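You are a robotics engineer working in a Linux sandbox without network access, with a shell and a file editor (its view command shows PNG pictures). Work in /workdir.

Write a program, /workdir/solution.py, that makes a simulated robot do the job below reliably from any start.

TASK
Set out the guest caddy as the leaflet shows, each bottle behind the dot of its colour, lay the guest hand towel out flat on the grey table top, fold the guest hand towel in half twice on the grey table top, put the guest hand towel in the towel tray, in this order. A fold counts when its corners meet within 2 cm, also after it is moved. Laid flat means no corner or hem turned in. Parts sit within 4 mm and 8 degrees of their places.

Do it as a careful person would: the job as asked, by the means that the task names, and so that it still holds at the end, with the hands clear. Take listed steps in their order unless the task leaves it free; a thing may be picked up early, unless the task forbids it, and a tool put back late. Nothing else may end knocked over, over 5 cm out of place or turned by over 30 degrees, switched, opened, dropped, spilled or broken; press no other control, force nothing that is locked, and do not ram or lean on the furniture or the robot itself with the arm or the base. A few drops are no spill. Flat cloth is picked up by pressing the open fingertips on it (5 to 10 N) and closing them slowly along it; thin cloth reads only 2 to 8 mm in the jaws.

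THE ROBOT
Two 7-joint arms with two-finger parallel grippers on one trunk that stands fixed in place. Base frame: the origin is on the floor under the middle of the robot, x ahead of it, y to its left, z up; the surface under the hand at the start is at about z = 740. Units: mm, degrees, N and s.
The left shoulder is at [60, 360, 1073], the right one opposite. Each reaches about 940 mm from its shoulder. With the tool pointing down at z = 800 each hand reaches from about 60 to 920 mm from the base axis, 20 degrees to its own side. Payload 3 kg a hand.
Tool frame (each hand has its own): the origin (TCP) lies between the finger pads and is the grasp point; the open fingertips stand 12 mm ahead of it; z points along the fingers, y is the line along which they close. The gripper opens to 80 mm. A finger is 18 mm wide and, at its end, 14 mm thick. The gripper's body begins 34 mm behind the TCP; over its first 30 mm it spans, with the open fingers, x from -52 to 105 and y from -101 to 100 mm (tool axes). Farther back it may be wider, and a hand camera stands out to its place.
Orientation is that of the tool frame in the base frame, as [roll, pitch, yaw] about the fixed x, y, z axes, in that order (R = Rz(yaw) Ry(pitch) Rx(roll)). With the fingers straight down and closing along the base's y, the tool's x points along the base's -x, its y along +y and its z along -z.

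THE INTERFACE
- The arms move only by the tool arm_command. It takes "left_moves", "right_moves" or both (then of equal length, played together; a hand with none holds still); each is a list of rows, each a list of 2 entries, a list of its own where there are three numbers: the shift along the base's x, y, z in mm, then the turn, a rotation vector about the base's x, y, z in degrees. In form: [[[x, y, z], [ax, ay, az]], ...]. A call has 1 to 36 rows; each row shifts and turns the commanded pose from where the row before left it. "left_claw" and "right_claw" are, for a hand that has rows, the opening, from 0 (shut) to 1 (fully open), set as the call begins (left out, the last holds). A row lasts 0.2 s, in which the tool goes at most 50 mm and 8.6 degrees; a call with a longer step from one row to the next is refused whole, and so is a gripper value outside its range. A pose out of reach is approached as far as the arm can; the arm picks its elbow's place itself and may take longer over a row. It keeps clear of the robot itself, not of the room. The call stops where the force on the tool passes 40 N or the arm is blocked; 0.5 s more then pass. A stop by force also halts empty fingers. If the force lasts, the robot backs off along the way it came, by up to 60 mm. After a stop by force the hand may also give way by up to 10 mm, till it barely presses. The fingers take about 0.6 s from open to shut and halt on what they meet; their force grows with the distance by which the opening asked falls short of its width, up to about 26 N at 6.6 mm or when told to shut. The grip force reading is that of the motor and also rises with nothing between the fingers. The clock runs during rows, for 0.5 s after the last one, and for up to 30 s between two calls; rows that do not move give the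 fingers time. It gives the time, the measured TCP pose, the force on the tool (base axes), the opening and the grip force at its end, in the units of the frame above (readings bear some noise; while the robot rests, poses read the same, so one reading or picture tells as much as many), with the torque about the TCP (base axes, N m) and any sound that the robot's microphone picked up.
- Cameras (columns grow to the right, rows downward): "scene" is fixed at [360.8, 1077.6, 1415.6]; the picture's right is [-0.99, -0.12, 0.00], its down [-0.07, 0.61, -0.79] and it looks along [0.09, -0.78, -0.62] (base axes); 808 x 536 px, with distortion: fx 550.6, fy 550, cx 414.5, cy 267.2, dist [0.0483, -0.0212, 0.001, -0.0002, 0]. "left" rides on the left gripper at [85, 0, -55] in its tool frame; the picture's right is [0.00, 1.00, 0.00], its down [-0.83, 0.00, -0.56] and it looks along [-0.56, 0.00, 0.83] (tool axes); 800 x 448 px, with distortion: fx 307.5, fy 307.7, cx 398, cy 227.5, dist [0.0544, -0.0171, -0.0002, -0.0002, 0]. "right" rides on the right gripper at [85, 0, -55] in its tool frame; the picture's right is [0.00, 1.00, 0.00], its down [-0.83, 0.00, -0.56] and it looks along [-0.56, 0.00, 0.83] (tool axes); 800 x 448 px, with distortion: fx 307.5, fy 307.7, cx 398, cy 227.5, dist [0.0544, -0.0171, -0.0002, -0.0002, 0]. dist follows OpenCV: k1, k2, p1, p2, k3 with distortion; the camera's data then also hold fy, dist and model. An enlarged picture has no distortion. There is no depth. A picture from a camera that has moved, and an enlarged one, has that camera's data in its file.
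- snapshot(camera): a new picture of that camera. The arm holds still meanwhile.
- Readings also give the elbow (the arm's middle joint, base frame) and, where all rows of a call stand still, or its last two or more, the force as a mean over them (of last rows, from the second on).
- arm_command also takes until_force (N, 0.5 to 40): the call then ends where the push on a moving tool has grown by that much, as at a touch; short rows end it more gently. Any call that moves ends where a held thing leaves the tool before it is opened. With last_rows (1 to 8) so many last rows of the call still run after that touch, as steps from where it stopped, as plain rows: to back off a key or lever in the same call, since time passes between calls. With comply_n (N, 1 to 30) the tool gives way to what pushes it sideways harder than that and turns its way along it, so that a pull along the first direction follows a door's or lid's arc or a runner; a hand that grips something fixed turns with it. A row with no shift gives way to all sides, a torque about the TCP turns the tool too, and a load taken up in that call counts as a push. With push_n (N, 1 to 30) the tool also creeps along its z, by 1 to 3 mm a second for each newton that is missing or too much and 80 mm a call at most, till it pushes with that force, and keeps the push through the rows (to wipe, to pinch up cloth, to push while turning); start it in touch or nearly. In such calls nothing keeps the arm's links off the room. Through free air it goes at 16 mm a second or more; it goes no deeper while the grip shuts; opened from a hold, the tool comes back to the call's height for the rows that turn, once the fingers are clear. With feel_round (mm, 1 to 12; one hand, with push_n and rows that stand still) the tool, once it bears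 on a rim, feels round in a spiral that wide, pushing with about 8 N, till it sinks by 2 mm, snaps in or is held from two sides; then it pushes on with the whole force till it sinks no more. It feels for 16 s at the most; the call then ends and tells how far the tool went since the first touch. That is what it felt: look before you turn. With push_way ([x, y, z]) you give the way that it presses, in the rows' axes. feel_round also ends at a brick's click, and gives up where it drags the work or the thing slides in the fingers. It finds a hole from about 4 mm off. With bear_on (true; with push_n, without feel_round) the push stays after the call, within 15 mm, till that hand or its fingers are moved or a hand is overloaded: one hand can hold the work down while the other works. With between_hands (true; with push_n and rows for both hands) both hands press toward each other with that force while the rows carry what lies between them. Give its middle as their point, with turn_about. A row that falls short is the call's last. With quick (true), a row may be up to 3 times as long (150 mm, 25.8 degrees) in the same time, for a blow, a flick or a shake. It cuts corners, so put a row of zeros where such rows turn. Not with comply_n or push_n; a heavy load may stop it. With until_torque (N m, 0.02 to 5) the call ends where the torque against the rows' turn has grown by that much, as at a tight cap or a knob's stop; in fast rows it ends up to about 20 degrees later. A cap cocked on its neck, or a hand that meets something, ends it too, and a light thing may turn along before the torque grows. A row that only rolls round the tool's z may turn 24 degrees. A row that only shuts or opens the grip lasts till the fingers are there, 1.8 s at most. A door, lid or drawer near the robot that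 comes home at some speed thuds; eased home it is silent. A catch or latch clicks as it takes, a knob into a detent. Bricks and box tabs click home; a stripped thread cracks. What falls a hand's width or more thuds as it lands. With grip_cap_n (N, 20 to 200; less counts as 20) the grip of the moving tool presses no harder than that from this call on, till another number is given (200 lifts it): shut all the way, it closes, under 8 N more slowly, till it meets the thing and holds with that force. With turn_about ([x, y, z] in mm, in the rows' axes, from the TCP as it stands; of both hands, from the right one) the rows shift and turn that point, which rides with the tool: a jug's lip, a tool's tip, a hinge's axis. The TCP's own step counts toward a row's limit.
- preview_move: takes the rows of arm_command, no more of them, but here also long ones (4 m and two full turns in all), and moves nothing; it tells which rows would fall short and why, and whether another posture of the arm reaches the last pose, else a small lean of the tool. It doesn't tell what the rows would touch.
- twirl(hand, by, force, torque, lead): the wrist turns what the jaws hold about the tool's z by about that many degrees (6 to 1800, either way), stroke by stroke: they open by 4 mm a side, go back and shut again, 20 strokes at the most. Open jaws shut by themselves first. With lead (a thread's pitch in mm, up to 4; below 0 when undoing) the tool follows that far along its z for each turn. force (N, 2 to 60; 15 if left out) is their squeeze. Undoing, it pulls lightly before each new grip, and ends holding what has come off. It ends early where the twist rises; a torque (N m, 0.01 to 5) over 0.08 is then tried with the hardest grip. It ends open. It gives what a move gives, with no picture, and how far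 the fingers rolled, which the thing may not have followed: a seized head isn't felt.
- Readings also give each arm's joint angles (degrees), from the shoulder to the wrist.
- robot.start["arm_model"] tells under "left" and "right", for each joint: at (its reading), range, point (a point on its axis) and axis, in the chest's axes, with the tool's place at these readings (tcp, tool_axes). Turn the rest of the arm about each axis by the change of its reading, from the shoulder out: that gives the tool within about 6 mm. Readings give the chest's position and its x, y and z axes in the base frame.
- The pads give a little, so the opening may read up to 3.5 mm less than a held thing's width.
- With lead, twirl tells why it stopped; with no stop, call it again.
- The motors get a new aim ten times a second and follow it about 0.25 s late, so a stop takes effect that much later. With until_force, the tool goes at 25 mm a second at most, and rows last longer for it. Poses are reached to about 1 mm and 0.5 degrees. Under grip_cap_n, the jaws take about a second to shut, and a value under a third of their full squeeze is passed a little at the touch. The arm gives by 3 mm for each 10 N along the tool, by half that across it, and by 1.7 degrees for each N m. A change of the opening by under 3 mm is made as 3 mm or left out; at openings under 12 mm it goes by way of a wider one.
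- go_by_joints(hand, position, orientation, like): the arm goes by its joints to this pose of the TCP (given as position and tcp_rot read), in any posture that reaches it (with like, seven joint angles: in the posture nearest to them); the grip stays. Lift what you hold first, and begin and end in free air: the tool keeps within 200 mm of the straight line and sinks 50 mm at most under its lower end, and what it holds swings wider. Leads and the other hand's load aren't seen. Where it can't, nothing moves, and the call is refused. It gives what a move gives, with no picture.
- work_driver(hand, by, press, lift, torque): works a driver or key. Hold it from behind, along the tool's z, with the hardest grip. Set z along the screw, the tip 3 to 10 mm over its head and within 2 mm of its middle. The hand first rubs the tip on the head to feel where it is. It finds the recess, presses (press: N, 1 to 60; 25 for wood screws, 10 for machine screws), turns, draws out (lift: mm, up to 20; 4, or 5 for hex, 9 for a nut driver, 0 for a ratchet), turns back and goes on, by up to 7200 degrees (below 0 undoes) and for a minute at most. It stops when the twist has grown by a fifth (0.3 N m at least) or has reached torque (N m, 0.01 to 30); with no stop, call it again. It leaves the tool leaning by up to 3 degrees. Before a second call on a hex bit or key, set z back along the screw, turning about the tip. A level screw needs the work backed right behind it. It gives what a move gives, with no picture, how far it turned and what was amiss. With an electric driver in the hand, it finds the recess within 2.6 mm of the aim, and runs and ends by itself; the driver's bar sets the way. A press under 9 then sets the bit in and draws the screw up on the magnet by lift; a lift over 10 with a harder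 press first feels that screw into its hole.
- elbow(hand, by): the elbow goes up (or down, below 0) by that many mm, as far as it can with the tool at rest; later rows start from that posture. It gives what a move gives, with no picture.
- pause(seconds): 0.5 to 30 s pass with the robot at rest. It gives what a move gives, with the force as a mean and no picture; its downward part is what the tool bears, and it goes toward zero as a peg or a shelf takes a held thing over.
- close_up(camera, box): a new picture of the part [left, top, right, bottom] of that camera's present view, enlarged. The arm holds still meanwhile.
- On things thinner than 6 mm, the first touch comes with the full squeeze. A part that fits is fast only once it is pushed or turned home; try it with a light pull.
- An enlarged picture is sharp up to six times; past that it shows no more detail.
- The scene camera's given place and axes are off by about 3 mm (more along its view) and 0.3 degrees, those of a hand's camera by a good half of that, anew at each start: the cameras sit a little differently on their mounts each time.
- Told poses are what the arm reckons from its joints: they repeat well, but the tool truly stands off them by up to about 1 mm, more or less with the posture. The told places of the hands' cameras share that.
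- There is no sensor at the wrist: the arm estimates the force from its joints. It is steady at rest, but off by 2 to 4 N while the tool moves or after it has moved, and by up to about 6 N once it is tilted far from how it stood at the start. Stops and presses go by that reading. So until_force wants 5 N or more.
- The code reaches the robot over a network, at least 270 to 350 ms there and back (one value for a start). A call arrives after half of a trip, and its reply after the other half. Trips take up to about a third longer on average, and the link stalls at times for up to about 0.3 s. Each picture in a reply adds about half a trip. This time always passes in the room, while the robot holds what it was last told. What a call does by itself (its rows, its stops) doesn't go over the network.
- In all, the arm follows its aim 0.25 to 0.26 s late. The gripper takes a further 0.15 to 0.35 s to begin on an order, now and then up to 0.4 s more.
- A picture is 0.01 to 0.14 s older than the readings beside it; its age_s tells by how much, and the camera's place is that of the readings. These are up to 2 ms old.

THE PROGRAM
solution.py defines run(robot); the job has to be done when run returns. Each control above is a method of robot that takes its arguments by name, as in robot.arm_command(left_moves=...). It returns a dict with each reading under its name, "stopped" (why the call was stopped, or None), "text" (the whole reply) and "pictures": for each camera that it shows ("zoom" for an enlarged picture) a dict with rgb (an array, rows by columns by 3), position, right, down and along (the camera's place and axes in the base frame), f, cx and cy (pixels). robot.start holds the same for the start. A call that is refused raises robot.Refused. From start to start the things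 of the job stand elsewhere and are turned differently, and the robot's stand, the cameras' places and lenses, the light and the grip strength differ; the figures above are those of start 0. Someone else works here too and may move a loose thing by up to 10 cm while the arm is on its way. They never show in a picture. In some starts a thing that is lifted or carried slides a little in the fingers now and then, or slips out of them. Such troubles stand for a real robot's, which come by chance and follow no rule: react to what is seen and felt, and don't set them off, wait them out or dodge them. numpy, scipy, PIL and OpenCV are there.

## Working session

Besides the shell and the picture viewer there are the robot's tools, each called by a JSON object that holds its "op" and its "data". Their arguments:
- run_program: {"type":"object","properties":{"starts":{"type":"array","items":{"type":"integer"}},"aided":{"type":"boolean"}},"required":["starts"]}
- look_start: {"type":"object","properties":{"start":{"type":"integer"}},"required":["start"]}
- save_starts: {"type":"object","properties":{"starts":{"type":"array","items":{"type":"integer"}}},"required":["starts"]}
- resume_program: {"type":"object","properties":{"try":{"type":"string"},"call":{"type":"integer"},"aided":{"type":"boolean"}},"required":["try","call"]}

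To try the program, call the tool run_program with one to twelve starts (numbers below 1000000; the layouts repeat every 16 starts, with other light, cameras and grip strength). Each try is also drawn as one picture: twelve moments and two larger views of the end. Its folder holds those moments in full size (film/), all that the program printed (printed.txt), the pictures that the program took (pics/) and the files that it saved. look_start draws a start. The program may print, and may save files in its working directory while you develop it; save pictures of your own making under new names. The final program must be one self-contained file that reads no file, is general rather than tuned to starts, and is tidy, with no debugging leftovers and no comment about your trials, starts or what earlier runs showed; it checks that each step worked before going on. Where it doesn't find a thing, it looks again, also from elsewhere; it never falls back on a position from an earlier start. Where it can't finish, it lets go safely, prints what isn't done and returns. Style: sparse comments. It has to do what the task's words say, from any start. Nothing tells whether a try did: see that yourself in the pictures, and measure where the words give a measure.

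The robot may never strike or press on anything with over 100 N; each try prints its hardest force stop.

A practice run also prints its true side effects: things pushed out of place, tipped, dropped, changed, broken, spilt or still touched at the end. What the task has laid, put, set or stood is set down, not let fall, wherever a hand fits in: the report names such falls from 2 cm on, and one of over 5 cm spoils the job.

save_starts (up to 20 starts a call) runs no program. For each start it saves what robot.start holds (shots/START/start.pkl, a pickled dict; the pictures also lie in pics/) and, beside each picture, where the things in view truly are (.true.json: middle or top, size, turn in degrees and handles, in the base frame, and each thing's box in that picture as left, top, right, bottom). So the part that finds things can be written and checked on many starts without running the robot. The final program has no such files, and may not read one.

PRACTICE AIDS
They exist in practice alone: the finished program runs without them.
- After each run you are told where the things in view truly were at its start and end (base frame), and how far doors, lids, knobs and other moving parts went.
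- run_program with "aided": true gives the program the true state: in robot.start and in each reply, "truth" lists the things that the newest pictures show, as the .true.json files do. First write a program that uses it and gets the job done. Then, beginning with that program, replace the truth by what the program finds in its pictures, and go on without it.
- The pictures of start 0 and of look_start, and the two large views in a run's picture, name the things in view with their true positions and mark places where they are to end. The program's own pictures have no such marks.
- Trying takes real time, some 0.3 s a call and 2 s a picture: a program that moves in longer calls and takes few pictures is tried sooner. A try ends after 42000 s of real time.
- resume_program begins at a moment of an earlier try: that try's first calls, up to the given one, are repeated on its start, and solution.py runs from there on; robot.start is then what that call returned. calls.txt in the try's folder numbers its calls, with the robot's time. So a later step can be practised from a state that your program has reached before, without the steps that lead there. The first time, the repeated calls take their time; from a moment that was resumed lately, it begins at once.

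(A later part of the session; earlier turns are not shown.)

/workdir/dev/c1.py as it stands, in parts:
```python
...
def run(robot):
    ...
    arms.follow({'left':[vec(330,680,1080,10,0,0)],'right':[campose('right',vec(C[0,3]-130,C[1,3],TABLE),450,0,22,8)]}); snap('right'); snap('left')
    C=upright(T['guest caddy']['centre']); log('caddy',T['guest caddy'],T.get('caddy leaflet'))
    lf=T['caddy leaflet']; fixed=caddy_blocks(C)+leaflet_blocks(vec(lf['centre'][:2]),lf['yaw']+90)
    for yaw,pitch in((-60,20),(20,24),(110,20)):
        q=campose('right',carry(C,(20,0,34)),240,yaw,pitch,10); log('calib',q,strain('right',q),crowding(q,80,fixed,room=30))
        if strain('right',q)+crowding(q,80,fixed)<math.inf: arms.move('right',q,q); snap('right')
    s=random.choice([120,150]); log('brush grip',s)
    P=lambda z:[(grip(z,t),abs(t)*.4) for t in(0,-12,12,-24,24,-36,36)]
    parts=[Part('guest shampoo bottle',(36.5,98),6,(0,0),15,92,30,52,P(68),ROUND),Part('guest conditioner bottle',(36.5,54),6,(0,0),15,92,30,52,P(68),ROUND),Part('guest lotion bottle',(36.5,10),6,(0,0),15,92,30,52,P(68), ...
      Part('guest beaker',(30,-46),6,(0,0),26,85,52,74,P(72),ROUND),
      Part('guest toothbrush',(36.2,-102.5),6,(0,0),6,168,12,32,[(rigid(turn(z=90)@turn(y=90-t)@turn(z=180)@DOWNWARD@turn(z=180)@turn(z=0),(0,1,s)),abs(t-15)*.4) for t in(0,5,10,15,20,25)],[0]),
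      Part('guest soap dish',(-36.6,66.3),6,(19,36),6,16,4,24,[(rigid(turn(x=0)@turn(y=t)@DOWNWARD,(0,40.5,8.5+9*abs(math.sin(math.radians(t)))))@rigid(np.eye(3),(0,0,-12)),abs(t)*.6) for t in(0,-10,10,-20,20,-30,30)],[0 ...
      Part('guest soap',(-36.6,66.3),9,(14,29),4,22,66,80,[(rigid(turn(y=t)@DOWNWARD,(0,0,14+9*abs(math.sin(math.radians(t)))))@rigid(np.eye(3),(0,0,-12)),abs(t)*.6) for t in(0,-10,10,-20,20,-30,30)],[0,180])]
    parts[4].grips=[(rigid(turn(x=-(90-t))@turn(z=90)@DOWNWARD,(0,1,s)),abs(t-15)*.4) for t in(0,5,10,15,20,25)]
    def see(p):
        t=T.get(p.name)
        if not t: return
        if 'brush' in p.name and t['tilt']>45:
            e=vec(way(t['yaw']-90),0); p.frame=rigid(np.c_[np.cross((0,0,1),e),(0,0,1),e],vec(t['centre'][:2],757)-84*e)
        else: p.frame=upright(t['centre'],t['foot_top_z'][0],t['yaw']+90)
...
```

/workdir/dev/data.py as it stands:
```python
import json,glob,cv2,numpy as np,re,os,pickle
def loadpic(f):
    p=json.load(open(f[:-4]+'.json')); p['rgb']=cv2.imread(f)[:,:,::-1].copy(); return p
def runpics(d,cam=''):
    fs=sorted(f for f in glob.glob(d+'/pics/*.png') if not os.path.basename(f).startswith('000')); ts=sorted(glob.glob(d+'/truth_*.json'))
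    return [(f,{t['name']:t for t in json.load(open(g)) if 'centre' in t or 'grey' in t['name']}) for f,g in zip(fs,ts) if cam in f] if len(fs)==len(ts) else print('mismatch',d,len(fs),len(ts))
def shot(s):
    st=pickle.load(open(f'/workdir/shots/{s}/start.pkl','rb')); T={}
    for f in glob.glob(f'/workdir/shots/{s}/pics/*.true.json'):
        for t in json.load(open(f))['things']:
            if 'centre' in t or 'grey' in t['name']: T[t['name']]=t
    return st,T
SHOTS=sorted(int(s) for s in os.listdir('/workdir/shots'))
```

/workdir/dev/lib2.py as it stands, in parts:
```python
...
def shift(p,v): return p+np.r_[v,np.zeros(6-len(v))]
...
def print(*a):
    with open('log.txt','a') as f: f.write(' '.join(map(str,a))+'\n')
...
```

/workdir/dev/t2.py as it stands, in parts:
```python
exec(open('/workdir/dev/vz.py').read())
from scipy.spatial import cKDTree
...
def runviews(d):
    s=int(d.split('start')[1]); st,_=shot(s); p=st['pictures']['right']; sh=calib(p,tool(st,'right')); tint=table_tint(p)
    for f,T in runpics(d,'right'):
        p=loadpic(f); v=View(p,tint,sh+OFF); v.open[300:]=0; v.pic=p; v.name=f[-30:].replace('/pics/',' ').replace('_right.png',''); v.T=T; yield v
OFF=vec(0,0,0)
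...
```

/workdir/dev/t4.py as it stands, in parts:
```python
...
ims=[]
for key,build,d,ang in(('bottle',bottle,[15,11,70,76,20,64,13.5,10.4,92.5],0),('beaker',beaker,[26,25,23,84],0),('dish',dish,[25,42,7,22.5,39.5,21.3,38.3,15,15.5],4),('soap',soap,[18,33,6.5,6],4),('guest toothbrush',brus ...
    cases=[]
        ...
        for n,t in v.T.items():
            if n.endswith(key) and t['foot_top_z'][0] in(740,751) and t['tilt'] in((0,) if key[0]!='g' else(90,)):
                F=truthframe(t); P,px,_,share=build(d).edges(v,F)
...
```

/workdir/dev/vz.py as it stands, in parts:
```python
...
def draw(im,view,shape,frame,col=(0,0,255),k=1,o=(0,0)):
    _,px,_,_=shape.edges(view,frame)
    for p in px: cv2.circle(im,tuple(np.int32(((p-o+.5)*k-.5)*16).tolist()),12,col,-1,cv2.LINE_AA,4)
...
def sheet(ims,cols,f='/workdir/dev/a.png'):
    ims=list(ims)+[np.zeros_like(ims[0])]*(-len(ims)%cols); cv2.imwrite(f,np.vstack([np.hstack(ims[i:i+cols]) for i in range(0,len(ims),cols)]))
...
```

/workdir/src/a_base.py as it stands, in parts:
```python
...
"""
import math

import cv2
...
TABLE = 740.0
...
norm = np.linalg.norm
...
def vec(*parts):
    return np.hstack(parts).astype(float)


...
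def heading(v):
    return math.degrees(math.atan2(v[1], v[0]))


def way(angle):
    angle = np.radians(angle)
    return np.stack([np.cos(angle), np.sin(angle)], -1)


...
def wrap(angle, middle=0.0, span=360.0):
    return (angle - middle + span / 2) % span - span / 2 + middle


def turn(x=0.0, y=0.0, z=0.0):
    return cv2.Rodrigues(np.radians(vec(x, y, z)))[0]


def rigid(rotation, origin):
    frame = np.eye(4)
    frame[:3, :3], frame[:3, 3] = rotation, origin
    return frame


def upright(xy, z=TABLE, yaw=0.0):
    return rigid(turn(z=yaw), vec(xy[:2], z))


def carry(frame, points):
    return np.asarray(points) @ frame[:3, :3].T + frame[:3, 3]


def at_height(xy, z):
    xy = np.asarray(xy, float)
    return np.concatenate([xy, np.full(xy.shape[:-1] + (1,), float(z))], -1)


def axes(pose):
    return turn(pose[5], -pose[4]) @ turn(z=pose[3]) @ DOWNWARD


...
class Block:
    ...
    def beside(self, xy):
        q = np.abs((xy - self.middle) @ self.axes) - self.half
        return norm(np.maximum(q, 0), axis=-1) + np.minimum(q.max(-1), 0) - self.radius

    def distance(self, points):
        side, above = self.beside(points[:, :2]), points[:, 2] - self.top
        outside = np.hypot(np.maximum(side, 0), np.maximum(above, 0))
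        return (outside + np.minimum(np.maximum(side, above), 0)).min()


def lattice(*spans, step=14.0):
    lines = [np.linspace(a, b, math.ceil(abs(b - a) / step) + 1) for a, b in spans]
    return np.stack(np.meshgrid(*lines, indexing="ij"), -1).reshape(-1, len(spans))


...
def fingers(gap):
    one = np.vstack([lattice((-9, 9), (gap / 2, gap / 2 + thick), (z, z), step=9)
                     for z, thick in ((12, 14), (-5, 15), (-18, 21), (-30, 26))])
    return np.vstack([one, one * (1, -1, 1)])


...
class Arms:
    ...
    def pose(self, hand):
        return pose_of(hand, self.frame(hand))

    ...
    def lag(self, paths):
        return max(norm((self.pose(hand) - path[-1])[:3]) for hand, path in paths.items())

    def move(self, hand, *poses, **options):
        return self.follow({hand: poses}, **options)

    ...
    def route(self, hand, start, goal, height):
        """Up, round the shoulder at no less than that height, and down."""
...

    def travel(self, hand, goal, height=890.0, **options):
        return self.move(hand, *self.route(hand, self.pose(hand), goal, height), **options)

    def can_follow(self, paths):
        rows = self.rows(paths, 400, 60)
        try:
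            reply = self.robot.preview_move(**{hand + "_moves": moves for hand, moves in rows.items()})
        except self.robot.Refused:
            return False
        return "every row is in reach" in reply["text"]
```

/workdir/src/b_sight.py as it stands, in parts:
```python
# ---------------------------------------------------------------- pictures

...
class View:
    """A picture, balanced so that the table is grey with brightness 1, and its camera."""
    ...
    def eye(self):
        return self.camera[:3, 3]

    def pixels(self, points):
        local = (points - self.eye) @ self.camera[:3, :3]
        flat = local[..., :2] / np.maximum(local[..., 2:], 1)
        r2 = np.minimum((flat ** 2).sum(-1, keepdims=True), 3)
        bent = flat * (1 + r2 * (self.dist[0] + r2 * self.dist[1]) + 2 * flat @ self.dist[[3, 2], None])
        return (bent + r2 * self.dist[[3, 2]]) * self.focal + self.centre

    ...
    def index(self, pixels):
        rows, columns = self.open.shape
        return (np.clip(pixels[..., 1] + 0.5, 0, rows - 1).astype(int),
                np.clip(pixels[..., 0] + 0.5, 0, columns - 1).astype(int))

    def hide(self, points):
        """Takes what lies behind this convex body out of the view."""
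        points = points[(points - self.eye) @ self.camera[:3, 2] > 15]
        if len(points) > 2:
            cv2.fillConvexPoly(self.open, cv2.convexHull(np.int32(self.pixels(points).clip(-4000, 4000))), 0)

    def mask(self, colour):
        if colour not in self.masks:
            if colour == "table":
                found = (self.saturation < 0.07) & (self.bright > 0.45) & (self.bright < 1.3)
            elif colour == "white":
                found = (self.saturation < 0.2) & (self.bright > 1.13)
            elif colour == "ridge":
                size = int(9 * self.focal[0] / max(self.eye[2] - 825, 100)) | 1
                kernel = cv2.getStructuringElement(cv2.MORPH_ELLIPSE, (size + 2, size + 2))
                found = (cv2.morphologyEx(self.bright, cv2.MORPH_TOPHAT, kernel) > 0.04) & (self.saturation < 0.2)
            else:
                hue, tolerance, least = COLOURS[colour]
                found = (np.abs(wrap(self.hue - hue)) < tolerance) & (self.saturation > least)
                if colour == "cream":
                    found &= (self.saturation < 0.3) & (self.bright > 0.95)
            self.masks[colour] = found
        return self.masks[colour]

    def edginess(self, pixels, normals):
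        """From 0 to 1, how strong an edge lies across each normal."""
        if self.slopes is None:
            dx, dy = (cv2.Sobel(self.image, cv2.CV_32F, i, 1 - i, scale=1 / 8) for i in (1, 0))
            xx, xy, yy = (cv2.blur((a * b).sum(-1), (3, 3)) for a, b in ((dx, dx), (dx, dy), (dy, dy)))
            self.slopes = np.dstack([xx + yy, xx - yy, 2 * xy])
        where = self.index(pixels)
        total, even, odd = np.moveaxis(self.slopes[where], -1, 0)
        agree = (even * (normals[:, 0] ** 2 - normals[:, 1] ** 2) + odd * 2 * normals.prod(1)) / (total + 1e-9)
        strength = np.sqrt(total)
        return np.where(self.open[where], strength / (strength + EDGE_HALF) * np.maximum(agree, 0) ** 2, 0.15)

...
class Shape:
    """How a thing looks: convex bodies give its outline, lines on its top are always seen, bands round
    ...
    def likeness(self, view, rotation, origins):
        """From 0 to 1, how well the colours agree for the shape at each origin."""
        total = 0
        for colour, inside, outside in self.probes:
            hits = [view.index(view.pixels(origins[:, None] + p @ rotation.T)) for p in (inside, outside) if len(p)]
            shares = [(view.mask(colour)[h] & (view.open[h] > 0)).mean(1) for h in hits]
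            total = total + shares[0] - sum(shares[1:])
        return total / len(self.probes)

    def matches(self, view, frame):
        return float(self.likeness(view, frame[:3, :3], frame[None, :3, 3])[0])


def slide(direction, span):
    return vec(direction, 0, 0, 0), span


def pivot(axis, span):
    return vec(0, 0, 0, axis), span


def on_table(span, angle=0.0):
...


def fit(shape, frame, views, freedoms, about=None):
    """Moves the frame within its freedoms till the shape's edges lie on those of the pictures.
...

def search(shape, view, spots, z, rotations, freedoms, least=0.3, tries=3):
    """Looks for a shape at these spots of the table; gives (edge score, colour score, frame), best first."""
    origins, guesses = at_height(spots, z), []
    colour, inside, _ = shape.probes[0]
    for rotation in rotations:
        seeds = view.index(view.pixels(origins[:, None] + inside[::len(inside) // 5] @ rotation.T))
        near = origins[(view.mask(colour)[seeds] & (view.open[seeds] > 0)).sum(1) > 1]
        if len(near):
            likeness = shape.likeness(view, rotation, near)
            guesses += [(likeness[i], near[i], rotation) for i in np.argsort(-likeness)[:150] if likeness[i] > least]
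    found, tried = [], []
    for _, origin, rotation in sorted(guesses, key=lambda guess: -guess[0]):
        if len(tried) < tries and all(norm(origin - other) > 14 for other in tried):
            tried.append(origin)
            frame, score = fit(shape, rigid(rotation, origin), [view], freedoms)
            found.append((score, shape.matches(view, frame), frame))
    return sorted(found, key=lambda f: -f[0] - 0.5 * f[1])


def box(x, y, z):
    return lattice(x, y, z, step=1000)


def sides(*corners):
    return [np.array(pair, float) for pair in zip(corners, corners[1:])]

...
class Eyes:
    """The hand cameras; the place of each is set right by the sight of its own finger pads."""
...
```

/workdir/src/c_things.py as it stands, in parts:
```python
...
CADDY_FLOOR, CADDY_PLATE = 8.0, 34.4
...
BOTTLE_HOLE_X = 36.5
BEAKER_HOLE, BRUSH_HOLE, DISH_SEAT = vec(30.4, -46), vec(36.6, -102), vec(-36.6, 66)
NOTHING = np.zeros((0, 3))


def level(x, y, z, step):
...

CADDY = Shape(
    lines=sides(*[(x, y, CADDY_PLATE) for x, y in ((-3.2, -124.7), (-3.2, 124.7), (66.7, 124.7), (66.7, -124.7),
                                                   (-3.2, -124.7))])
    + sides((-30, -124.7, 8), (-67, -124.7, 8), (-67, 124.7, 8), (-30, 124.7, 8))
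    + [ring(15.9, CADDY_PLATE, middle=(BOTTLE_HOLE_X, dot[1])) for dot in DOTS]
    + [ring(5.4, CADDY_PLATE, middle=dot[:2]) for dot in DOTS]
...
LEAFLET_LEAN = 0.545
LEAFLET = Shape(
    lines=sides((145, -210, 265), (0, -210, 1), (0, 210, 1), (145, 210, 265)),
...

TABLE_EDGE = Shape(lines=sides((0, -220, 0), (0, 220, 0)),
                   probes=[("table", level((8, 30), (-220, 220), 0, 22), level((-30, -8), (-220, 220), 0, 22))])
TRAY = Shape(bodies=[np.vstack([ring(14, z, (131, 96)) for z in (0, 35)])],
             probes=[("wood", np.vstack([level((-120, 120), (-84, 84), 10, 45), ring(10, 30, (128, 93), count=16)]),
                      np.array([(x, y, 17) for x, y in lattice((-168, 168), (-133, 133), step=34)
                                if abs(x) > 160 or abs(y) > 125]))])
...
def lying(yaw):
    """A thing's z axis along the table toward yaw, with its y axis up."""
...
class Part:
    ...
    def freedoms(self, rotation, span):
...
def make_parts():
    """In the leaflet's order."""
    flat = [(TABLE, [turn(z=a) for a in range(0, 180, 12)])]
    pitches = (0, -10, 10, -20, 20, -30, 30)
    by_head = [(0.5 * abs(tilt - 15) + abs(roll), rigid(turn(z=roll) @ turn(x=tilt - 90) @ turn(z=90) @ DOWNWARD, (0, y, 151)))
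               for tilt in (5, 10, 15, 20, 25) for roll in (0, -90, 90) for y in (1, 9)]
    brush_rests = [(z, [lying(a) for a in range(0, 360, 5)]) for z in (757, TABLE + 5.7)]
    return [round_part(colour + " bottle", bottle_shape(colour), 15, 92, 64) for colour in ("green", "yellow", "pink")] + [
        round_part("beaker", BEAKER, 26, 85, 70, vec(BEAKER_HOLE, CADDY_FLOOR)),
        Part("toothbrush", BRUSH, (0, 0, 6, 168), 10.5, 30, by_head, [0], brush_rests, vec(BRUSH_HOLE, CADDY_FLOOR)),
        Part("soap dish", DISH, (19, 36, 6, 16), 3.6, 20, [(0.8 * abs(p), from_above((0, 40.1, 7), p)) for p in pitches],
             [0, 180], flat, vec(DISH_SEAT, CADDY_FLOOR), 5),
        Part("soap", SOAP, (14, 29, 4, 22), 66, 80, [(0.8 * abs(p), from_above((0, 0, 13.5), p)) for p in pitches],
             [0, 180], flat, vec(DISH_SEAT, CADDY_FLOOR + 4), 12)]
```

View /workdir/dev/a.png

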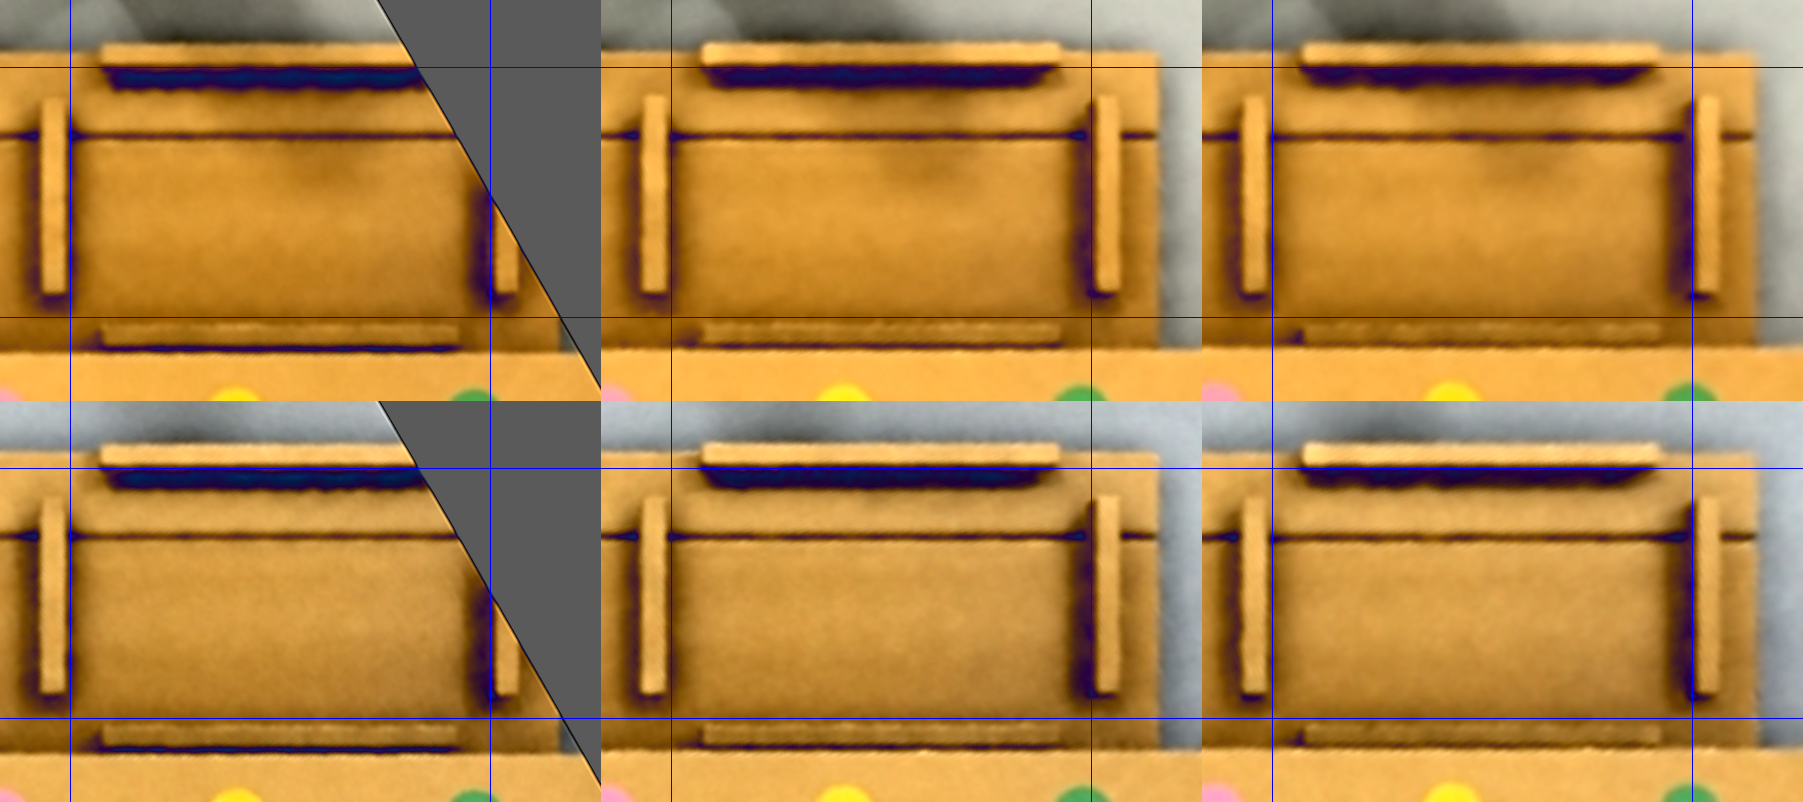

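```bash
cd /workdir; python - <<'E'
import re
p='src/b_sight.py'; s=open(p).read()
s=s.replace('''    def mask(self, colour):
''','''    def without(self, bodies):
        view = copy.copy(self)
        view.open = self.open.copy()
        for body in bodies:
            view.hide(body)
        return view

    def mask(self, colour):
''')
old=s[s.index('def search('):s.index('def box(')]
new='''def search(shape, views, spots, z, rotations, freedoms, least=0.3, tries=3):
    """Looks for a shape at these spots of the table; gives (edge score, colour score, frame), best first."""
    origins, guesses = at_height(spots, z), []
    colour, inside, _ = shape.probes[0]
    for rotation in rotations:
        seeds = origins[:, None] + inside[::len(inside) // 5] @ rotation.T
        near = origins[sum(view.shows(colour, seeds).sum(1) for view in views) > 1]
        likeness = sum(shape.likeness(view, rotation, near) for view in views)
        guesses += [(likeness[i], near[i], rotation) for i in np.argsort(-likeness)[:150] if likeness[i] > least]
    found, tried = [], []
    for _, origin, rotation in sorted(guesses, key=lambda guess: -guess[0]):
        if len(tried) < tries and all(norm(origin - other) > 14 for other in tried):
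            tried.append(origin)
            frame, score = fit(shape, rigid(rotation, origin), views, freedoms)
            found.append((score, sum(shape.matches(view, frame) for view in views), frame))
    return sorted(found, key=lambda f: -f[0] - 0.5 * f[1])


'''
s=s.replace(old,new)
old=s[s.index('        total = 0\n        for colour, inside'):s.index('    def matches(')]
new='''        total = 0
        for colour, inside, outside in self.probes:
            have, lack = (view.shows(colour, origins[:, None] + p @ rotation.T).mean(1) for p in (inside, outside))
            total = total + have - lack
        return total / len(self.probes)

'''
s=s.replace(old,new)
s=s.replace('''    def edginess(self''','''    def shows(self, colour, points):
        where = self.index(self.pixels(points))
        return self.mask(colour)[where] & (self.open[where] > 0)

    def edginess(self''')
open(p,'w').write(s)
p='src/a_base.py'; s=open(p).read()
s=s.replace('import math\n','import copy\nimport itertools\nimport math\nfrom collections import namedtuple\n')
old=s[s.index('    def distance(self, points):'):s.index('def lattice(')]
new='''    def distance(self, points, far=40.0):
        points = points[points[:, 2] < self.top + far]
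        if not len(points):
            return far
        side, above = self.beside(points[:, :2]), points[:, 2] - self.top
        outside = np.hypot(np.maximum(side, 0), np.maximum(above, 0))
        return (outside + np.minimum(np.maximum(side, above), 0)).min()


'''
s=s.replace(old,new)
old=s[s.index('    def travel('):s.index('    def can_follow')]
new='''    def travel(self, hand, goal, height=890.0, **options):
        if self.move(hand, *self.route(hand, self.pose(hand), goal, height), **options):
            return True
        if self.now["stopped"] or min(self.pose(hand)[2], goal[2]) < height:
            return False
        try:
            turns = Rotation.from_matrix(axes(goal)).as_euler("xyz", degrees=True)
            self.now = self.robot.go_by_joints(hand=hand, position=goal[:3].tolist(), orientation=turns.tolist())
        except self.robot.Refused:
            return False
        return self.lag({hand: [goal]}) < 8

'''
s=s.replace(old,new)
open(p,'w').write(s)
p='src/c_things.py'; s=open(p).read()
s=s.replace("vec(-36.6, 66)\nNOTHING = np.zeros((0, 3))\n","vec(-36.2, 66.1)\n")
s=s.replace('''CADDY = Shape(
    lines=sides(*[(x, y, CADDY_PLATE) for x, y in ((-3.2, -124.7), (-3.2, 124.7), (66.7, 124.7), (66.7, -124.7),
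                                                   (-3.2, -124.7))])
    + sides((-30, -124.7, 8), (-67, -124.7, 8), (-67, 124.7, 8), (-30, 124.7, 8))
''','''def rectangle(x, y, z):
    return sides(*[(x[i], y[k], z) for i, k in ((0, 0), (0, 1), (1, 1), (1, 0), (0, 0))])


CADDY = Shape(
    lines=rectangle((-3.2, 66.7), (-124.7, 124.7), CADDY_PLATE)
    + sides((-30, -124.7, 8), (-67, -124.7, 8), (-67, 20, 8)) + sides((-67, 124.7, 8), (-30, 124.7, 8))
    + rectangle((-66.3, -62), (30.5, 101.7), 14) + rectangle((-55.7, -16.7), (18.7, 23.2), 14)
    + rectangle((-55.7, -16.7), (109, 113.4), 14)
''')
old=s[s.index('LEAFLET = Shape('):s.index('TABLE_EDGE')]
new='''LEAFLET_MARGIN = np.array([(z * LEAFLET_LEAN, y, z) for z, y in lattice((4, 12), (-205, 205), step=10)])
LEAFLET_ROUND = np.vstack([level((-10, -10), (-205, 205), 0, 10), level((0, 6), (216, 250), 0, 6),
                           level((0, 6), (-250, -216), 0, 6)])
LEAFLET = Shape(lines=sides((60, -210, 110), (0, -210, 1), (0, 210, 1), (60, 210, 110)),
                probes=[("white", LEAFLET_MARGIN, LEAFLET_ROUND), ("table", LEAFLET_ROUND, LEAFLET_MARGIN)])

'''
s=s.replace(old,new)
open(p,'w').write(s)
E
cat > dev/t5.py <<'E'
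exec(open('/workdir/dev/vz.py').read())
NAMES={'green bottle':'guest shampoo bottle','yellow bottle':'guest conditioner bottle','pink bottle':'guest lotion bottle','beaker':'guest beaker','toothbrush':'guest toothbrush','soap dish':'guest soap dish','soap':'guest soap'}
def truthframe(t):
    if 'brush' in t['name'] and t['tilt']>45:
        e=vec(way(t['yaw']-90),0); return rigid(lying(t['yaw']-90),vec(t['centre'][:2],757)-84*e)
    return upright(t['centre'],t['foot_top_z'][0],t['yaw']+90)
class R0:
    def __init__(s,st): s.start=st
def eyes_of(s): return Eyes(Arms(R0(shot(s)[0])))
def runviews(d,cam='right',gap=80):
    E=eyes_of(int(d.split('start')[1]))
    for f,T in runpics(d,cam):
        p=loadpic(f); h='left' if 'left' in f else 'right'; v=View(p,E.tint[h],E.shift[h]); v.pic=p; v.name=f[-30:].replace('/pics/',' ').replace('_right.png',''); v.T=T
        v.tool=v.camera@np.linalg.inv(np.linalg.inv(E.arms.frame(h))@E.first[h].camera)
        if gap:
            for fg in np.split(fingers(gap),2): v.hide(carry(v.tool,fg))
        yield v
E
cat > dev/t6.py <<'E'
exec(open('/workdir/dev/t5.py').read())
ims=[]
for d in sorted(glob.glob('/workdir/runs/014*')):
    v=next(runviews(d)); vl=next(runviews(d,'left')); s=int(d.split('start')[1]); E=eyes_of(s); t0=time.time(); out=[]; im=v.pic['rgb'][:,:,::-1].copy(); T={**shot(s)[1],**v.T,**vl.T}
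    r=search(CADDY,[v],lattice((150,850),(-900,300),step=8),TABLE,[turn(z=a) for a in range(-40,41,5)],on_table(10,4)); C=r[0][2]; out.append(f"caddy {r[0][0]:.2f}/{r[0][1]:.2f} {norm(C[:2,3]-v.T['guest caddy']['centre'][:2]):.1f}")
    r=search(LEAFLET,[v,*E.first.values()],C[:2,3]+lattice((80,260),(-200,200),step=7),TABLE,[turn(z=a) for a in range(-16,17,2)],on_table(10,2)); t=T.get('caddy leaflet')
    out.append(f"leaf {r[0][0]:.2f}/{r[0][1]:.2f} {r[0][2][:2,3]+96.5*way(t['yaw']+90)-t['centre'][:2] if t else r[0][2][:2,3]}" if r else 'leaf none')
    if r: draw(im,v,LEAFLET,r[0][2])
    r=search(TABLE_EDGE,[v],lattice((120,C[0,3]-70),(C[1,3],C[1,3]),step=4),TABLE,[np.eye(3)],[slide((1,0,0),8),pivot((0,0,1),2)],0.15); out.append(f"edge {r[0][0]:.2f}/{r[0][1]:.2f} {r[0][2][0,3]-v.T['grey table top']['top'][0]+340:.1f}" if r else 'edge none')
    r=search(TRAY,[vl,E.first['left']],lattice((250,850),(-100,900),step=14),TABLE,[turn(z=a) for a in range(-90,90,10)],on_table(14,6)); t=T['towel tray']
    out.append(f"tray {r[0][0]:.2f}/{r[0][1]:.2f} {r[0][2][:2,3]-t['centre'][:2]} {wrap(heading(r[0][2][:,0])-t['yaw']-90,0,180):.1f}" if r else 'tray none')
    print(v.name,*out,round(time.time()-t0,1)); out=[]
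    for p in make_parts():
        t0=time.time(); z,rots=p.rests[0]; r=search(p.shape,[v],lattice((150,C[0,3]+80),(C[1,3]-340,C[1,3]+450),step=3.5 if p.name=='beaker' else 5),z,rots,p.freedoms(rots[0],8))
        if not r: out.append(p.name+' NONE'); continue
        draw(im,v,p.shape,r[0][2]); e=norm((r[0][2]-truthframe(T[NAMES[p.name]]))[:2,3]); alt=[f"({a[0]:.2f}/{a[1]:.2f})" for a in r[1:] if norm((a[2]-r[0][2])[:2,3])>5][:1]
        out.append(f"{p.name[:6]} {r[0][0]:.2f}/{r[0][1]:.2f} {e:.1f}{'!!' if e>5 else ''}{''.join(alt)}"+(f' {time.time()-t0:.0f}s' if time.time()-t0>1.5 else ''))
    print('   ',' | '.join(out)); ims.append(im)
for s in SHOTS:
    E=eyes_of(s); T=shot(s)[1]; tb=T['grey table top']['top']
    r=search(CADDY,[E.first['right']],lattice((250,850),(-900,300),step=8),TABLE,[turn(z=a) for a in range(-40,41,5)],on_table(10,4))
    print(s,f"{r[0][0]:.2f}/{r[0][1]:.2f} {norm(r[0][2][:2,3]-(tb[0]-46,tb[1]-360)):.0f}" if r else 'none',end=' | ')
E
python dev/t6.py
```

```text
/014_start0 002 caddy 0.71/0.93 1.7 leaf 0.36/0.72 [10.76  9.87] edge 0.71/0.81 -9.6 tray 0.43/1.75 [-5.57  1.03] -0.5 3.8
    green  0.64/1.00 2.2 | yellow 0.80/1.00 2.2(0.12/0.80) | pink b 0.71/1.00 2.0(0.46/1.00) | beaker 0.76/1.00 2.4 | toothb 0.72/1.00 2.1(0.43/1.00) | soap d 0.79/1.00 2.3 | soap 0.73/1.00 3.1(0.28/0.65)
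/014_start1 002 caddy 0.77/0.93 1.8 leaf 0.62/1.18 [1.13 0.17] edge 0.86/1.00 -10.1 tray 0.45/1.68 [-1.33 -4.23] -0.5 3.7
    green  0.76/1.00 0.9 | yellow 0.79/1.00 1.2(0.24/0.65) | pink b 0.79/0.85 0.5(0.47/1.00) | beaker 0.79/1.00 1.5 | toothb 0.75/1.00 1.6(0.43/1.00) 2s | soap d 0.72/1.00 1.4(0.36/0.97) | soap 0.83/1.00 1.5(0.61/0.81)
014_start12 002 caddy 0.68/0.91 3.5 leaf 0.64/0.78 [-1.47  1.36] edge 0.75/0.90 -12.8 tray 0.45/1.54 [-4.45  2.39] -0.2 3.5
    green  0.75/1.00 2.5 | yellow 0.77/1.00 3.3(0.27/0.43) | pink b 0.69/1.00 2.1(0.30/0.79) | beaker 0.76/1.00 3.1(0.25/0.08) | toothb 0.67/1.00 3.7(0.45/1.00) | soap d 0.52/1.00 3.4 | soap 0.76/1.00 4.2
014_start13 002 caddy 0.77/0.93 1.7 leaf 0.77/1.81 [1.7  0.08] edge 0.71/0.29 -36.2 tray 0.49/1.25 [-2.4   3.85] -0.5 3.8
    green  0.81/1.00 1.8 | yellow 0.73/1.00 1.2(0.28/1.00) | pink b 0.72/0.92 1.8(0.27/0.84) | beaker 0.22/0.08 312.0!! | toothb 0.77/1.00 0.1(0.54/1.00) | soap d 0.66/0.89 1.1(0.29/0.74) | soap 0.80/1.00 1.0(0.33/0.65)
014_start14 002 caddy 0.76/0.93 1.2 leaf 0.64/1.25 [ 2.1  -1.77] edge 0.73/0.88 -9.2 tray 0.38/1.46 [-1.42 -0.42] -0.2 4.0
    green  0.65/1.00 0.2 | yellow 0.69/1.00 0.9(0.37/0.27) | pink b 0.68/1.00 0.6(0.28/0.72) | beaker 0.76/1.00 0.2(0.21/0.36) | toothb 0.74/1.00 0.4(0.39/1.00) | soap d 0.70/1.00 0.5 | soap 0.89/1.00 0.8
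014_start15 002 caddy 0.78/0.93 3.0 leaf 0.80/1.04 [ 0.36 -2.19] edge 0.84/0.93 -10.9 tray 0.31/1.60 [ 1.53 -0.87] -0.8 3.1
    green  0.68/1.00 1.9 | yellow 0.77/1.00 2.5(0.28/0.70) | pink b 0.81/1.00 1.9 | beaker 0.71/0.92 2.3(0.25/0.01) | toothb 0.74/1.00 0.9(0.51/0.82) | soap d 0.62/0.80 1.0 | soap 0.88/1.00 2.0
/014_start2 002 caddy 0.76/0.96 2.4 leaf 0.76/1.30 [0.52 0.07] edge 0.87/0.95 -11.3 tray 0.37/1.54 [-3.38  0.08] -0.8 2.9
    green  0.68/1.00 1.4 | yellow 0.70/1.00 2.5(0.33/0.57) | pink b 0.75/1.00 1.1(0.48/1.00) | beaker 0.76/1.00 2.6(0.22/-0.18) | toothb 0.76/1.00 1.3(0.48/1.00) 2s | soap d 0.42/0.94 4.4 | soap 0.85/1.00 2.8(0.58/1.00)
/014_start3 002 caddy 0.77/0.93 2.0 leaf 0.74/1.51 [ 1.22 -1.68] edge 0.79/0.93 -11.5 tray 0.37/1.37 [-2.52  2.32] -0.5 4.3
    green  0.67/1.00 1.4 | yellow 0.79/1.00 1.9(0.32/0.61) | pink b 0.75/1.00 1.6 | beaker 0.81/0.96 1.8(0.20/0.24) | toothb 0.70/1.00 1.1(0.48/1.00) 2s | soap d 0.50/0.97 4.1 | soap 0.88/1.00 1.8(0.41/0.77)
/014_start4 002 caddy 0.77/0.93 2.5 leaf 0.74/0.77 [ 1.12 -1.86] edge 0.86/1.00 -11.2 tray 0.40/1.67 [ 1.78 -2.62] -0.2 2.5
    green  0.71/1.00 1.8 | yellow 0.32/0.61 172.6!!(0.21/0.48) | pink b 0.68/1.00 1.9(0.31/1.00) | beaker 0.70/0.84 1.6 | toothb 0.64/1.00 1.1(0.43/1.00) | soap d 0.45/0.46 1.5(0.30/0.51) | soap 0.83/1.00 1.7(0.54/0.93)
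/014_start5 002 caddy 0.73/0.93 0.6 leaf 0.68/0.26 [1.77 1.17] edge 0.81/0.98 -9.6 tray 0.50/1.32 [-5.14 -0.15] 0.0 3.0
    green  0.69/1.00 1.0 | yellow 0.68/1.00 1.1(0.25/0.22) | pink b 0.64/1.00 1.1(0.31/0.53) | beaker 0.64/0.84 1.0(0.19/0.12) | toothb 0.67/1.00 0.8(0.40/1.00) 2s | soap d 0.62/1.00 1.8 | soap 0.70/1.00 1.4(0.47/1.00)
/014_start6 002 caddy 0.78/0.93 3.8 leaf 0.58/0.93 [ -9.22 -64.48] edge 0.85/1.00 -12.3 tray 0.39/1.79 [ 0.27 -2.62] -0.5 4.0
    green  0.77/1.00 2.5 | yellow 0.71/0.96 3.3(0.33/0.65) | pink b 0.67/1.00 2.6(0.24/1.00) | beaker 0.75/0.96 3.2(0.24/0.16) | toothb 0.68/1.00 2.7(0.47/1.00) 2s | soap d 0.70/1.00 2.4(0.28/0.83) | soap 0.76/1.00 4.1
/014_start9 002 caddy 0.79/0.93 3.4 leaf 0.81/1.30 [-0.53  0.74] edge 0.84/0.83 -11.5 tray 0.29/1.57 [-2.56  2.78] -1.9 3.2
    green  0.75/1.00 2.7 | yellow 0.81/1.00 2.1(0.35/0.22) | pink b 0.73/0.92 3.4(0.53/1.00) | beaker 0.72/0.85 1.5 | toothb 0.66/1.00 1.8(0.45/1.00) | soap d 0.78/1.00 2.6 | soap NONE
0 0.78/0.91 1 | 1 0.77/0.96 1 | 2 0.80/0.96 2 | 3 0.68/0.91 1 | 4 0.76/0.91 3 | 5 0.65/0.80 1 | 6 0.70/0.91 5 | 7 0.76/0.93 3 | 8 0.77/0.91 2 | 9 0.71/0.91 3 | 10 0.79/0.93 2 | 11 0.80/0.91 2 | 12 0.73/0.71 3 | 13 0.69/0.87 1 | 14 0.70/0.91 1 | 15 0.80/0.93 3 | 16 0.72/0.93 2 | 17 0.81/0.93 3 | 18 0.80/0.96 3 | 19 0.68/0.91 2 | 20 0.77/0.91 3 | 21 0.70/0.90 4 | 22 0.77/0.91 2 | 23 0.77/0.91 3 | 24 0.74/0.91 2 | 25 0.78/0.91 2 | 26 0.75/0.96 1 | 27 0.76/0.96 3 | 28 0.68/0.91 1 | 29 0.83/0.88 1 | 30 0.80/0.51 1 | 31 0.78/0.91 2 | 32 0.71/0.89 1 | 33 0.75/0.93 3 | 34 0.77/0.93 1 | 35 0.70/0.91 2 | 36 0.73/0.89 2 | 37 0.73/0.84 2 | 38 0.76/0.89 2 | 39 0.74/0.91 3 | 40 0.69/0.91 1 | 41 0.74/0.78 2 | 42 0.66/0.91 3 | 43 0.62/0.90 0 | 44 0.78/0.91 2 | 45 0.24/0.12 90 | 46 0.81/0.31 1 | 47 0.82/0.93 0 | 54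 0.70/0.91 2 | 57 0.70/0.93 2 | 59 0.66/0.89 2 | 70 0.79/0.91 0 | 73 0.69/0.93 3 | 75 0.74/0.91 2 | 
```

```bash
cd /workdir; cat > dev/t7.py <<'E'
exec(open('/workdir/dev/t5.py').read())
P={'yellow':('guest conditioner bottle',92),'green':('guest shampoo bottle',92),'pink':('guest lotion bottle',92),'soap':('guest soap',22),'dish':('guest soap dish',4),'caddy':('guest caddy',34)}
R={k:[] for k in P}
def samp(v,T,tag):
    for k,(n,z) in P.items():
        if n not in T: continue
        c=vec(T[n]['centre'][:2],740+z)+((55,76,0) if k=='caddy' else 0); i=v.index(v.pixels(c))
        if v.open[i]: R[k].append((tag,v.hue[i],v.saturation[i],v.bright[i]))
for s in SHOTS: samp(eyes_of(s).first['right'],shot(s)[1],s)
ims=[]
for d in sorted(glob.glob('/workdir/runs/014*')):
    v=next(runviews(d)); samp(v,v.T,d[-7:])
    if d[-2:] in('13','t4','t9'): ims.append(v.pic['rgb'][:,:,::-1])
ims.append(shot(45)[0]['pictures']['right']['rgb'][:,:,::-1]); sheet(ims,2)
for k,r in R.items():
    a=np.array([x[1:] for x in r]); m=np.median(a,0); a[:,0]=wrap(a[:,0],m[0]); print(k,len(a),[np.percentile(a[:,j],(0,5,25,50,75,95,100)).round(2).tolist() for j in range(3)])
    print('   ',[(x[0],round(x[1]),round(float(x[2]),2),round(float(x[3]),2)) for x in r if x[0] in('_start4','_start9',45,46,30)])
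E
python dev/t7.py
```

```text
yellow 54 [[-84.15, -81.48, -80.78, -79.75, -78.88, -76.89, -75.45], [0.54, 0.68, 0.83, 0.92, 1.04, 1.15, 1.18], [0.95, 1.1, 1.2, 1.24, 1.3, 1.37, 1.39]]
    [('_start4', -75, 0.54, 1.09), ('_start9', -84, 0.77, 1.2)]
green 44 [[-141.61, -140.31, -139.51, -139.28, -138.21, -136.4, -136.04], [0.54, 0.55, 0.57, 0.59, 0.61, 0.63, 0.65], [0.8, 0.83, 1.0, 1.02, 1.04, 1.08, 1.14]]
    [('_start4', -138, 0.56, 1.0), ('_start9', -139, 0.57, 1.01)]
pink 58 [[11.5, 14.25, 15.51, 15.99, 16.4, 17.56, 19.02], [0.36, 0.42, 0.44, 0.45, 0.46, 0.49, 0.52], [0.62, 0.69, 0.79, 0.86, 0.9, 0.98, 1.02]]
    [('_start4', 18, 0.36, 0.88), ('_start9', 19, 0.38, 0.91)]
soap 50 [[-92.65, -81.33, -66.45, -65.02, -64.24, -63.19, -60.18], [0.1, 0.12, 0.15, 0.15, 0.17, 0.18, 0.2], [1.06, 1.19, 1.3, 1.38, 1.44, 1.54, 1.62]]
    [('_start4', -67, 0.1, 1.22), ('_start9', -93, 0.12, 1.3)]
dish 47 [[64.8, 95.99, 176.86, 177.34, 177.77, 178.35, 179.02], [0.19, 0.32, 0.46, 0.52, 0.56, 0.66, 0.73], [0.43, 0.59, 0.76, 0.81, 0.85, 0.93, 1.07]]
    [('_start4', 87, 0.31, 0.52), ('_start9', 177, 0.53, 0.86)]
caddy 64 [[-68.65, -66.8, -65.52, -64.51, -63.7, -62.63, -62.18], [0.47, 0.49, 0.52, 0.53, 0.56, 0.6, 0.7], [0.73, 0.85, 0.92, 0.96, 0.99, 1.03, 1.05]]
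    [(30, -66, 0.6, 0.9), (45, -66, 0.58, 0.94), (46, -64, 0.51, 1.05), ('_start4', -64, 0.47, 0.98), ('_start9', -63, 0.49, 1.01)]
```

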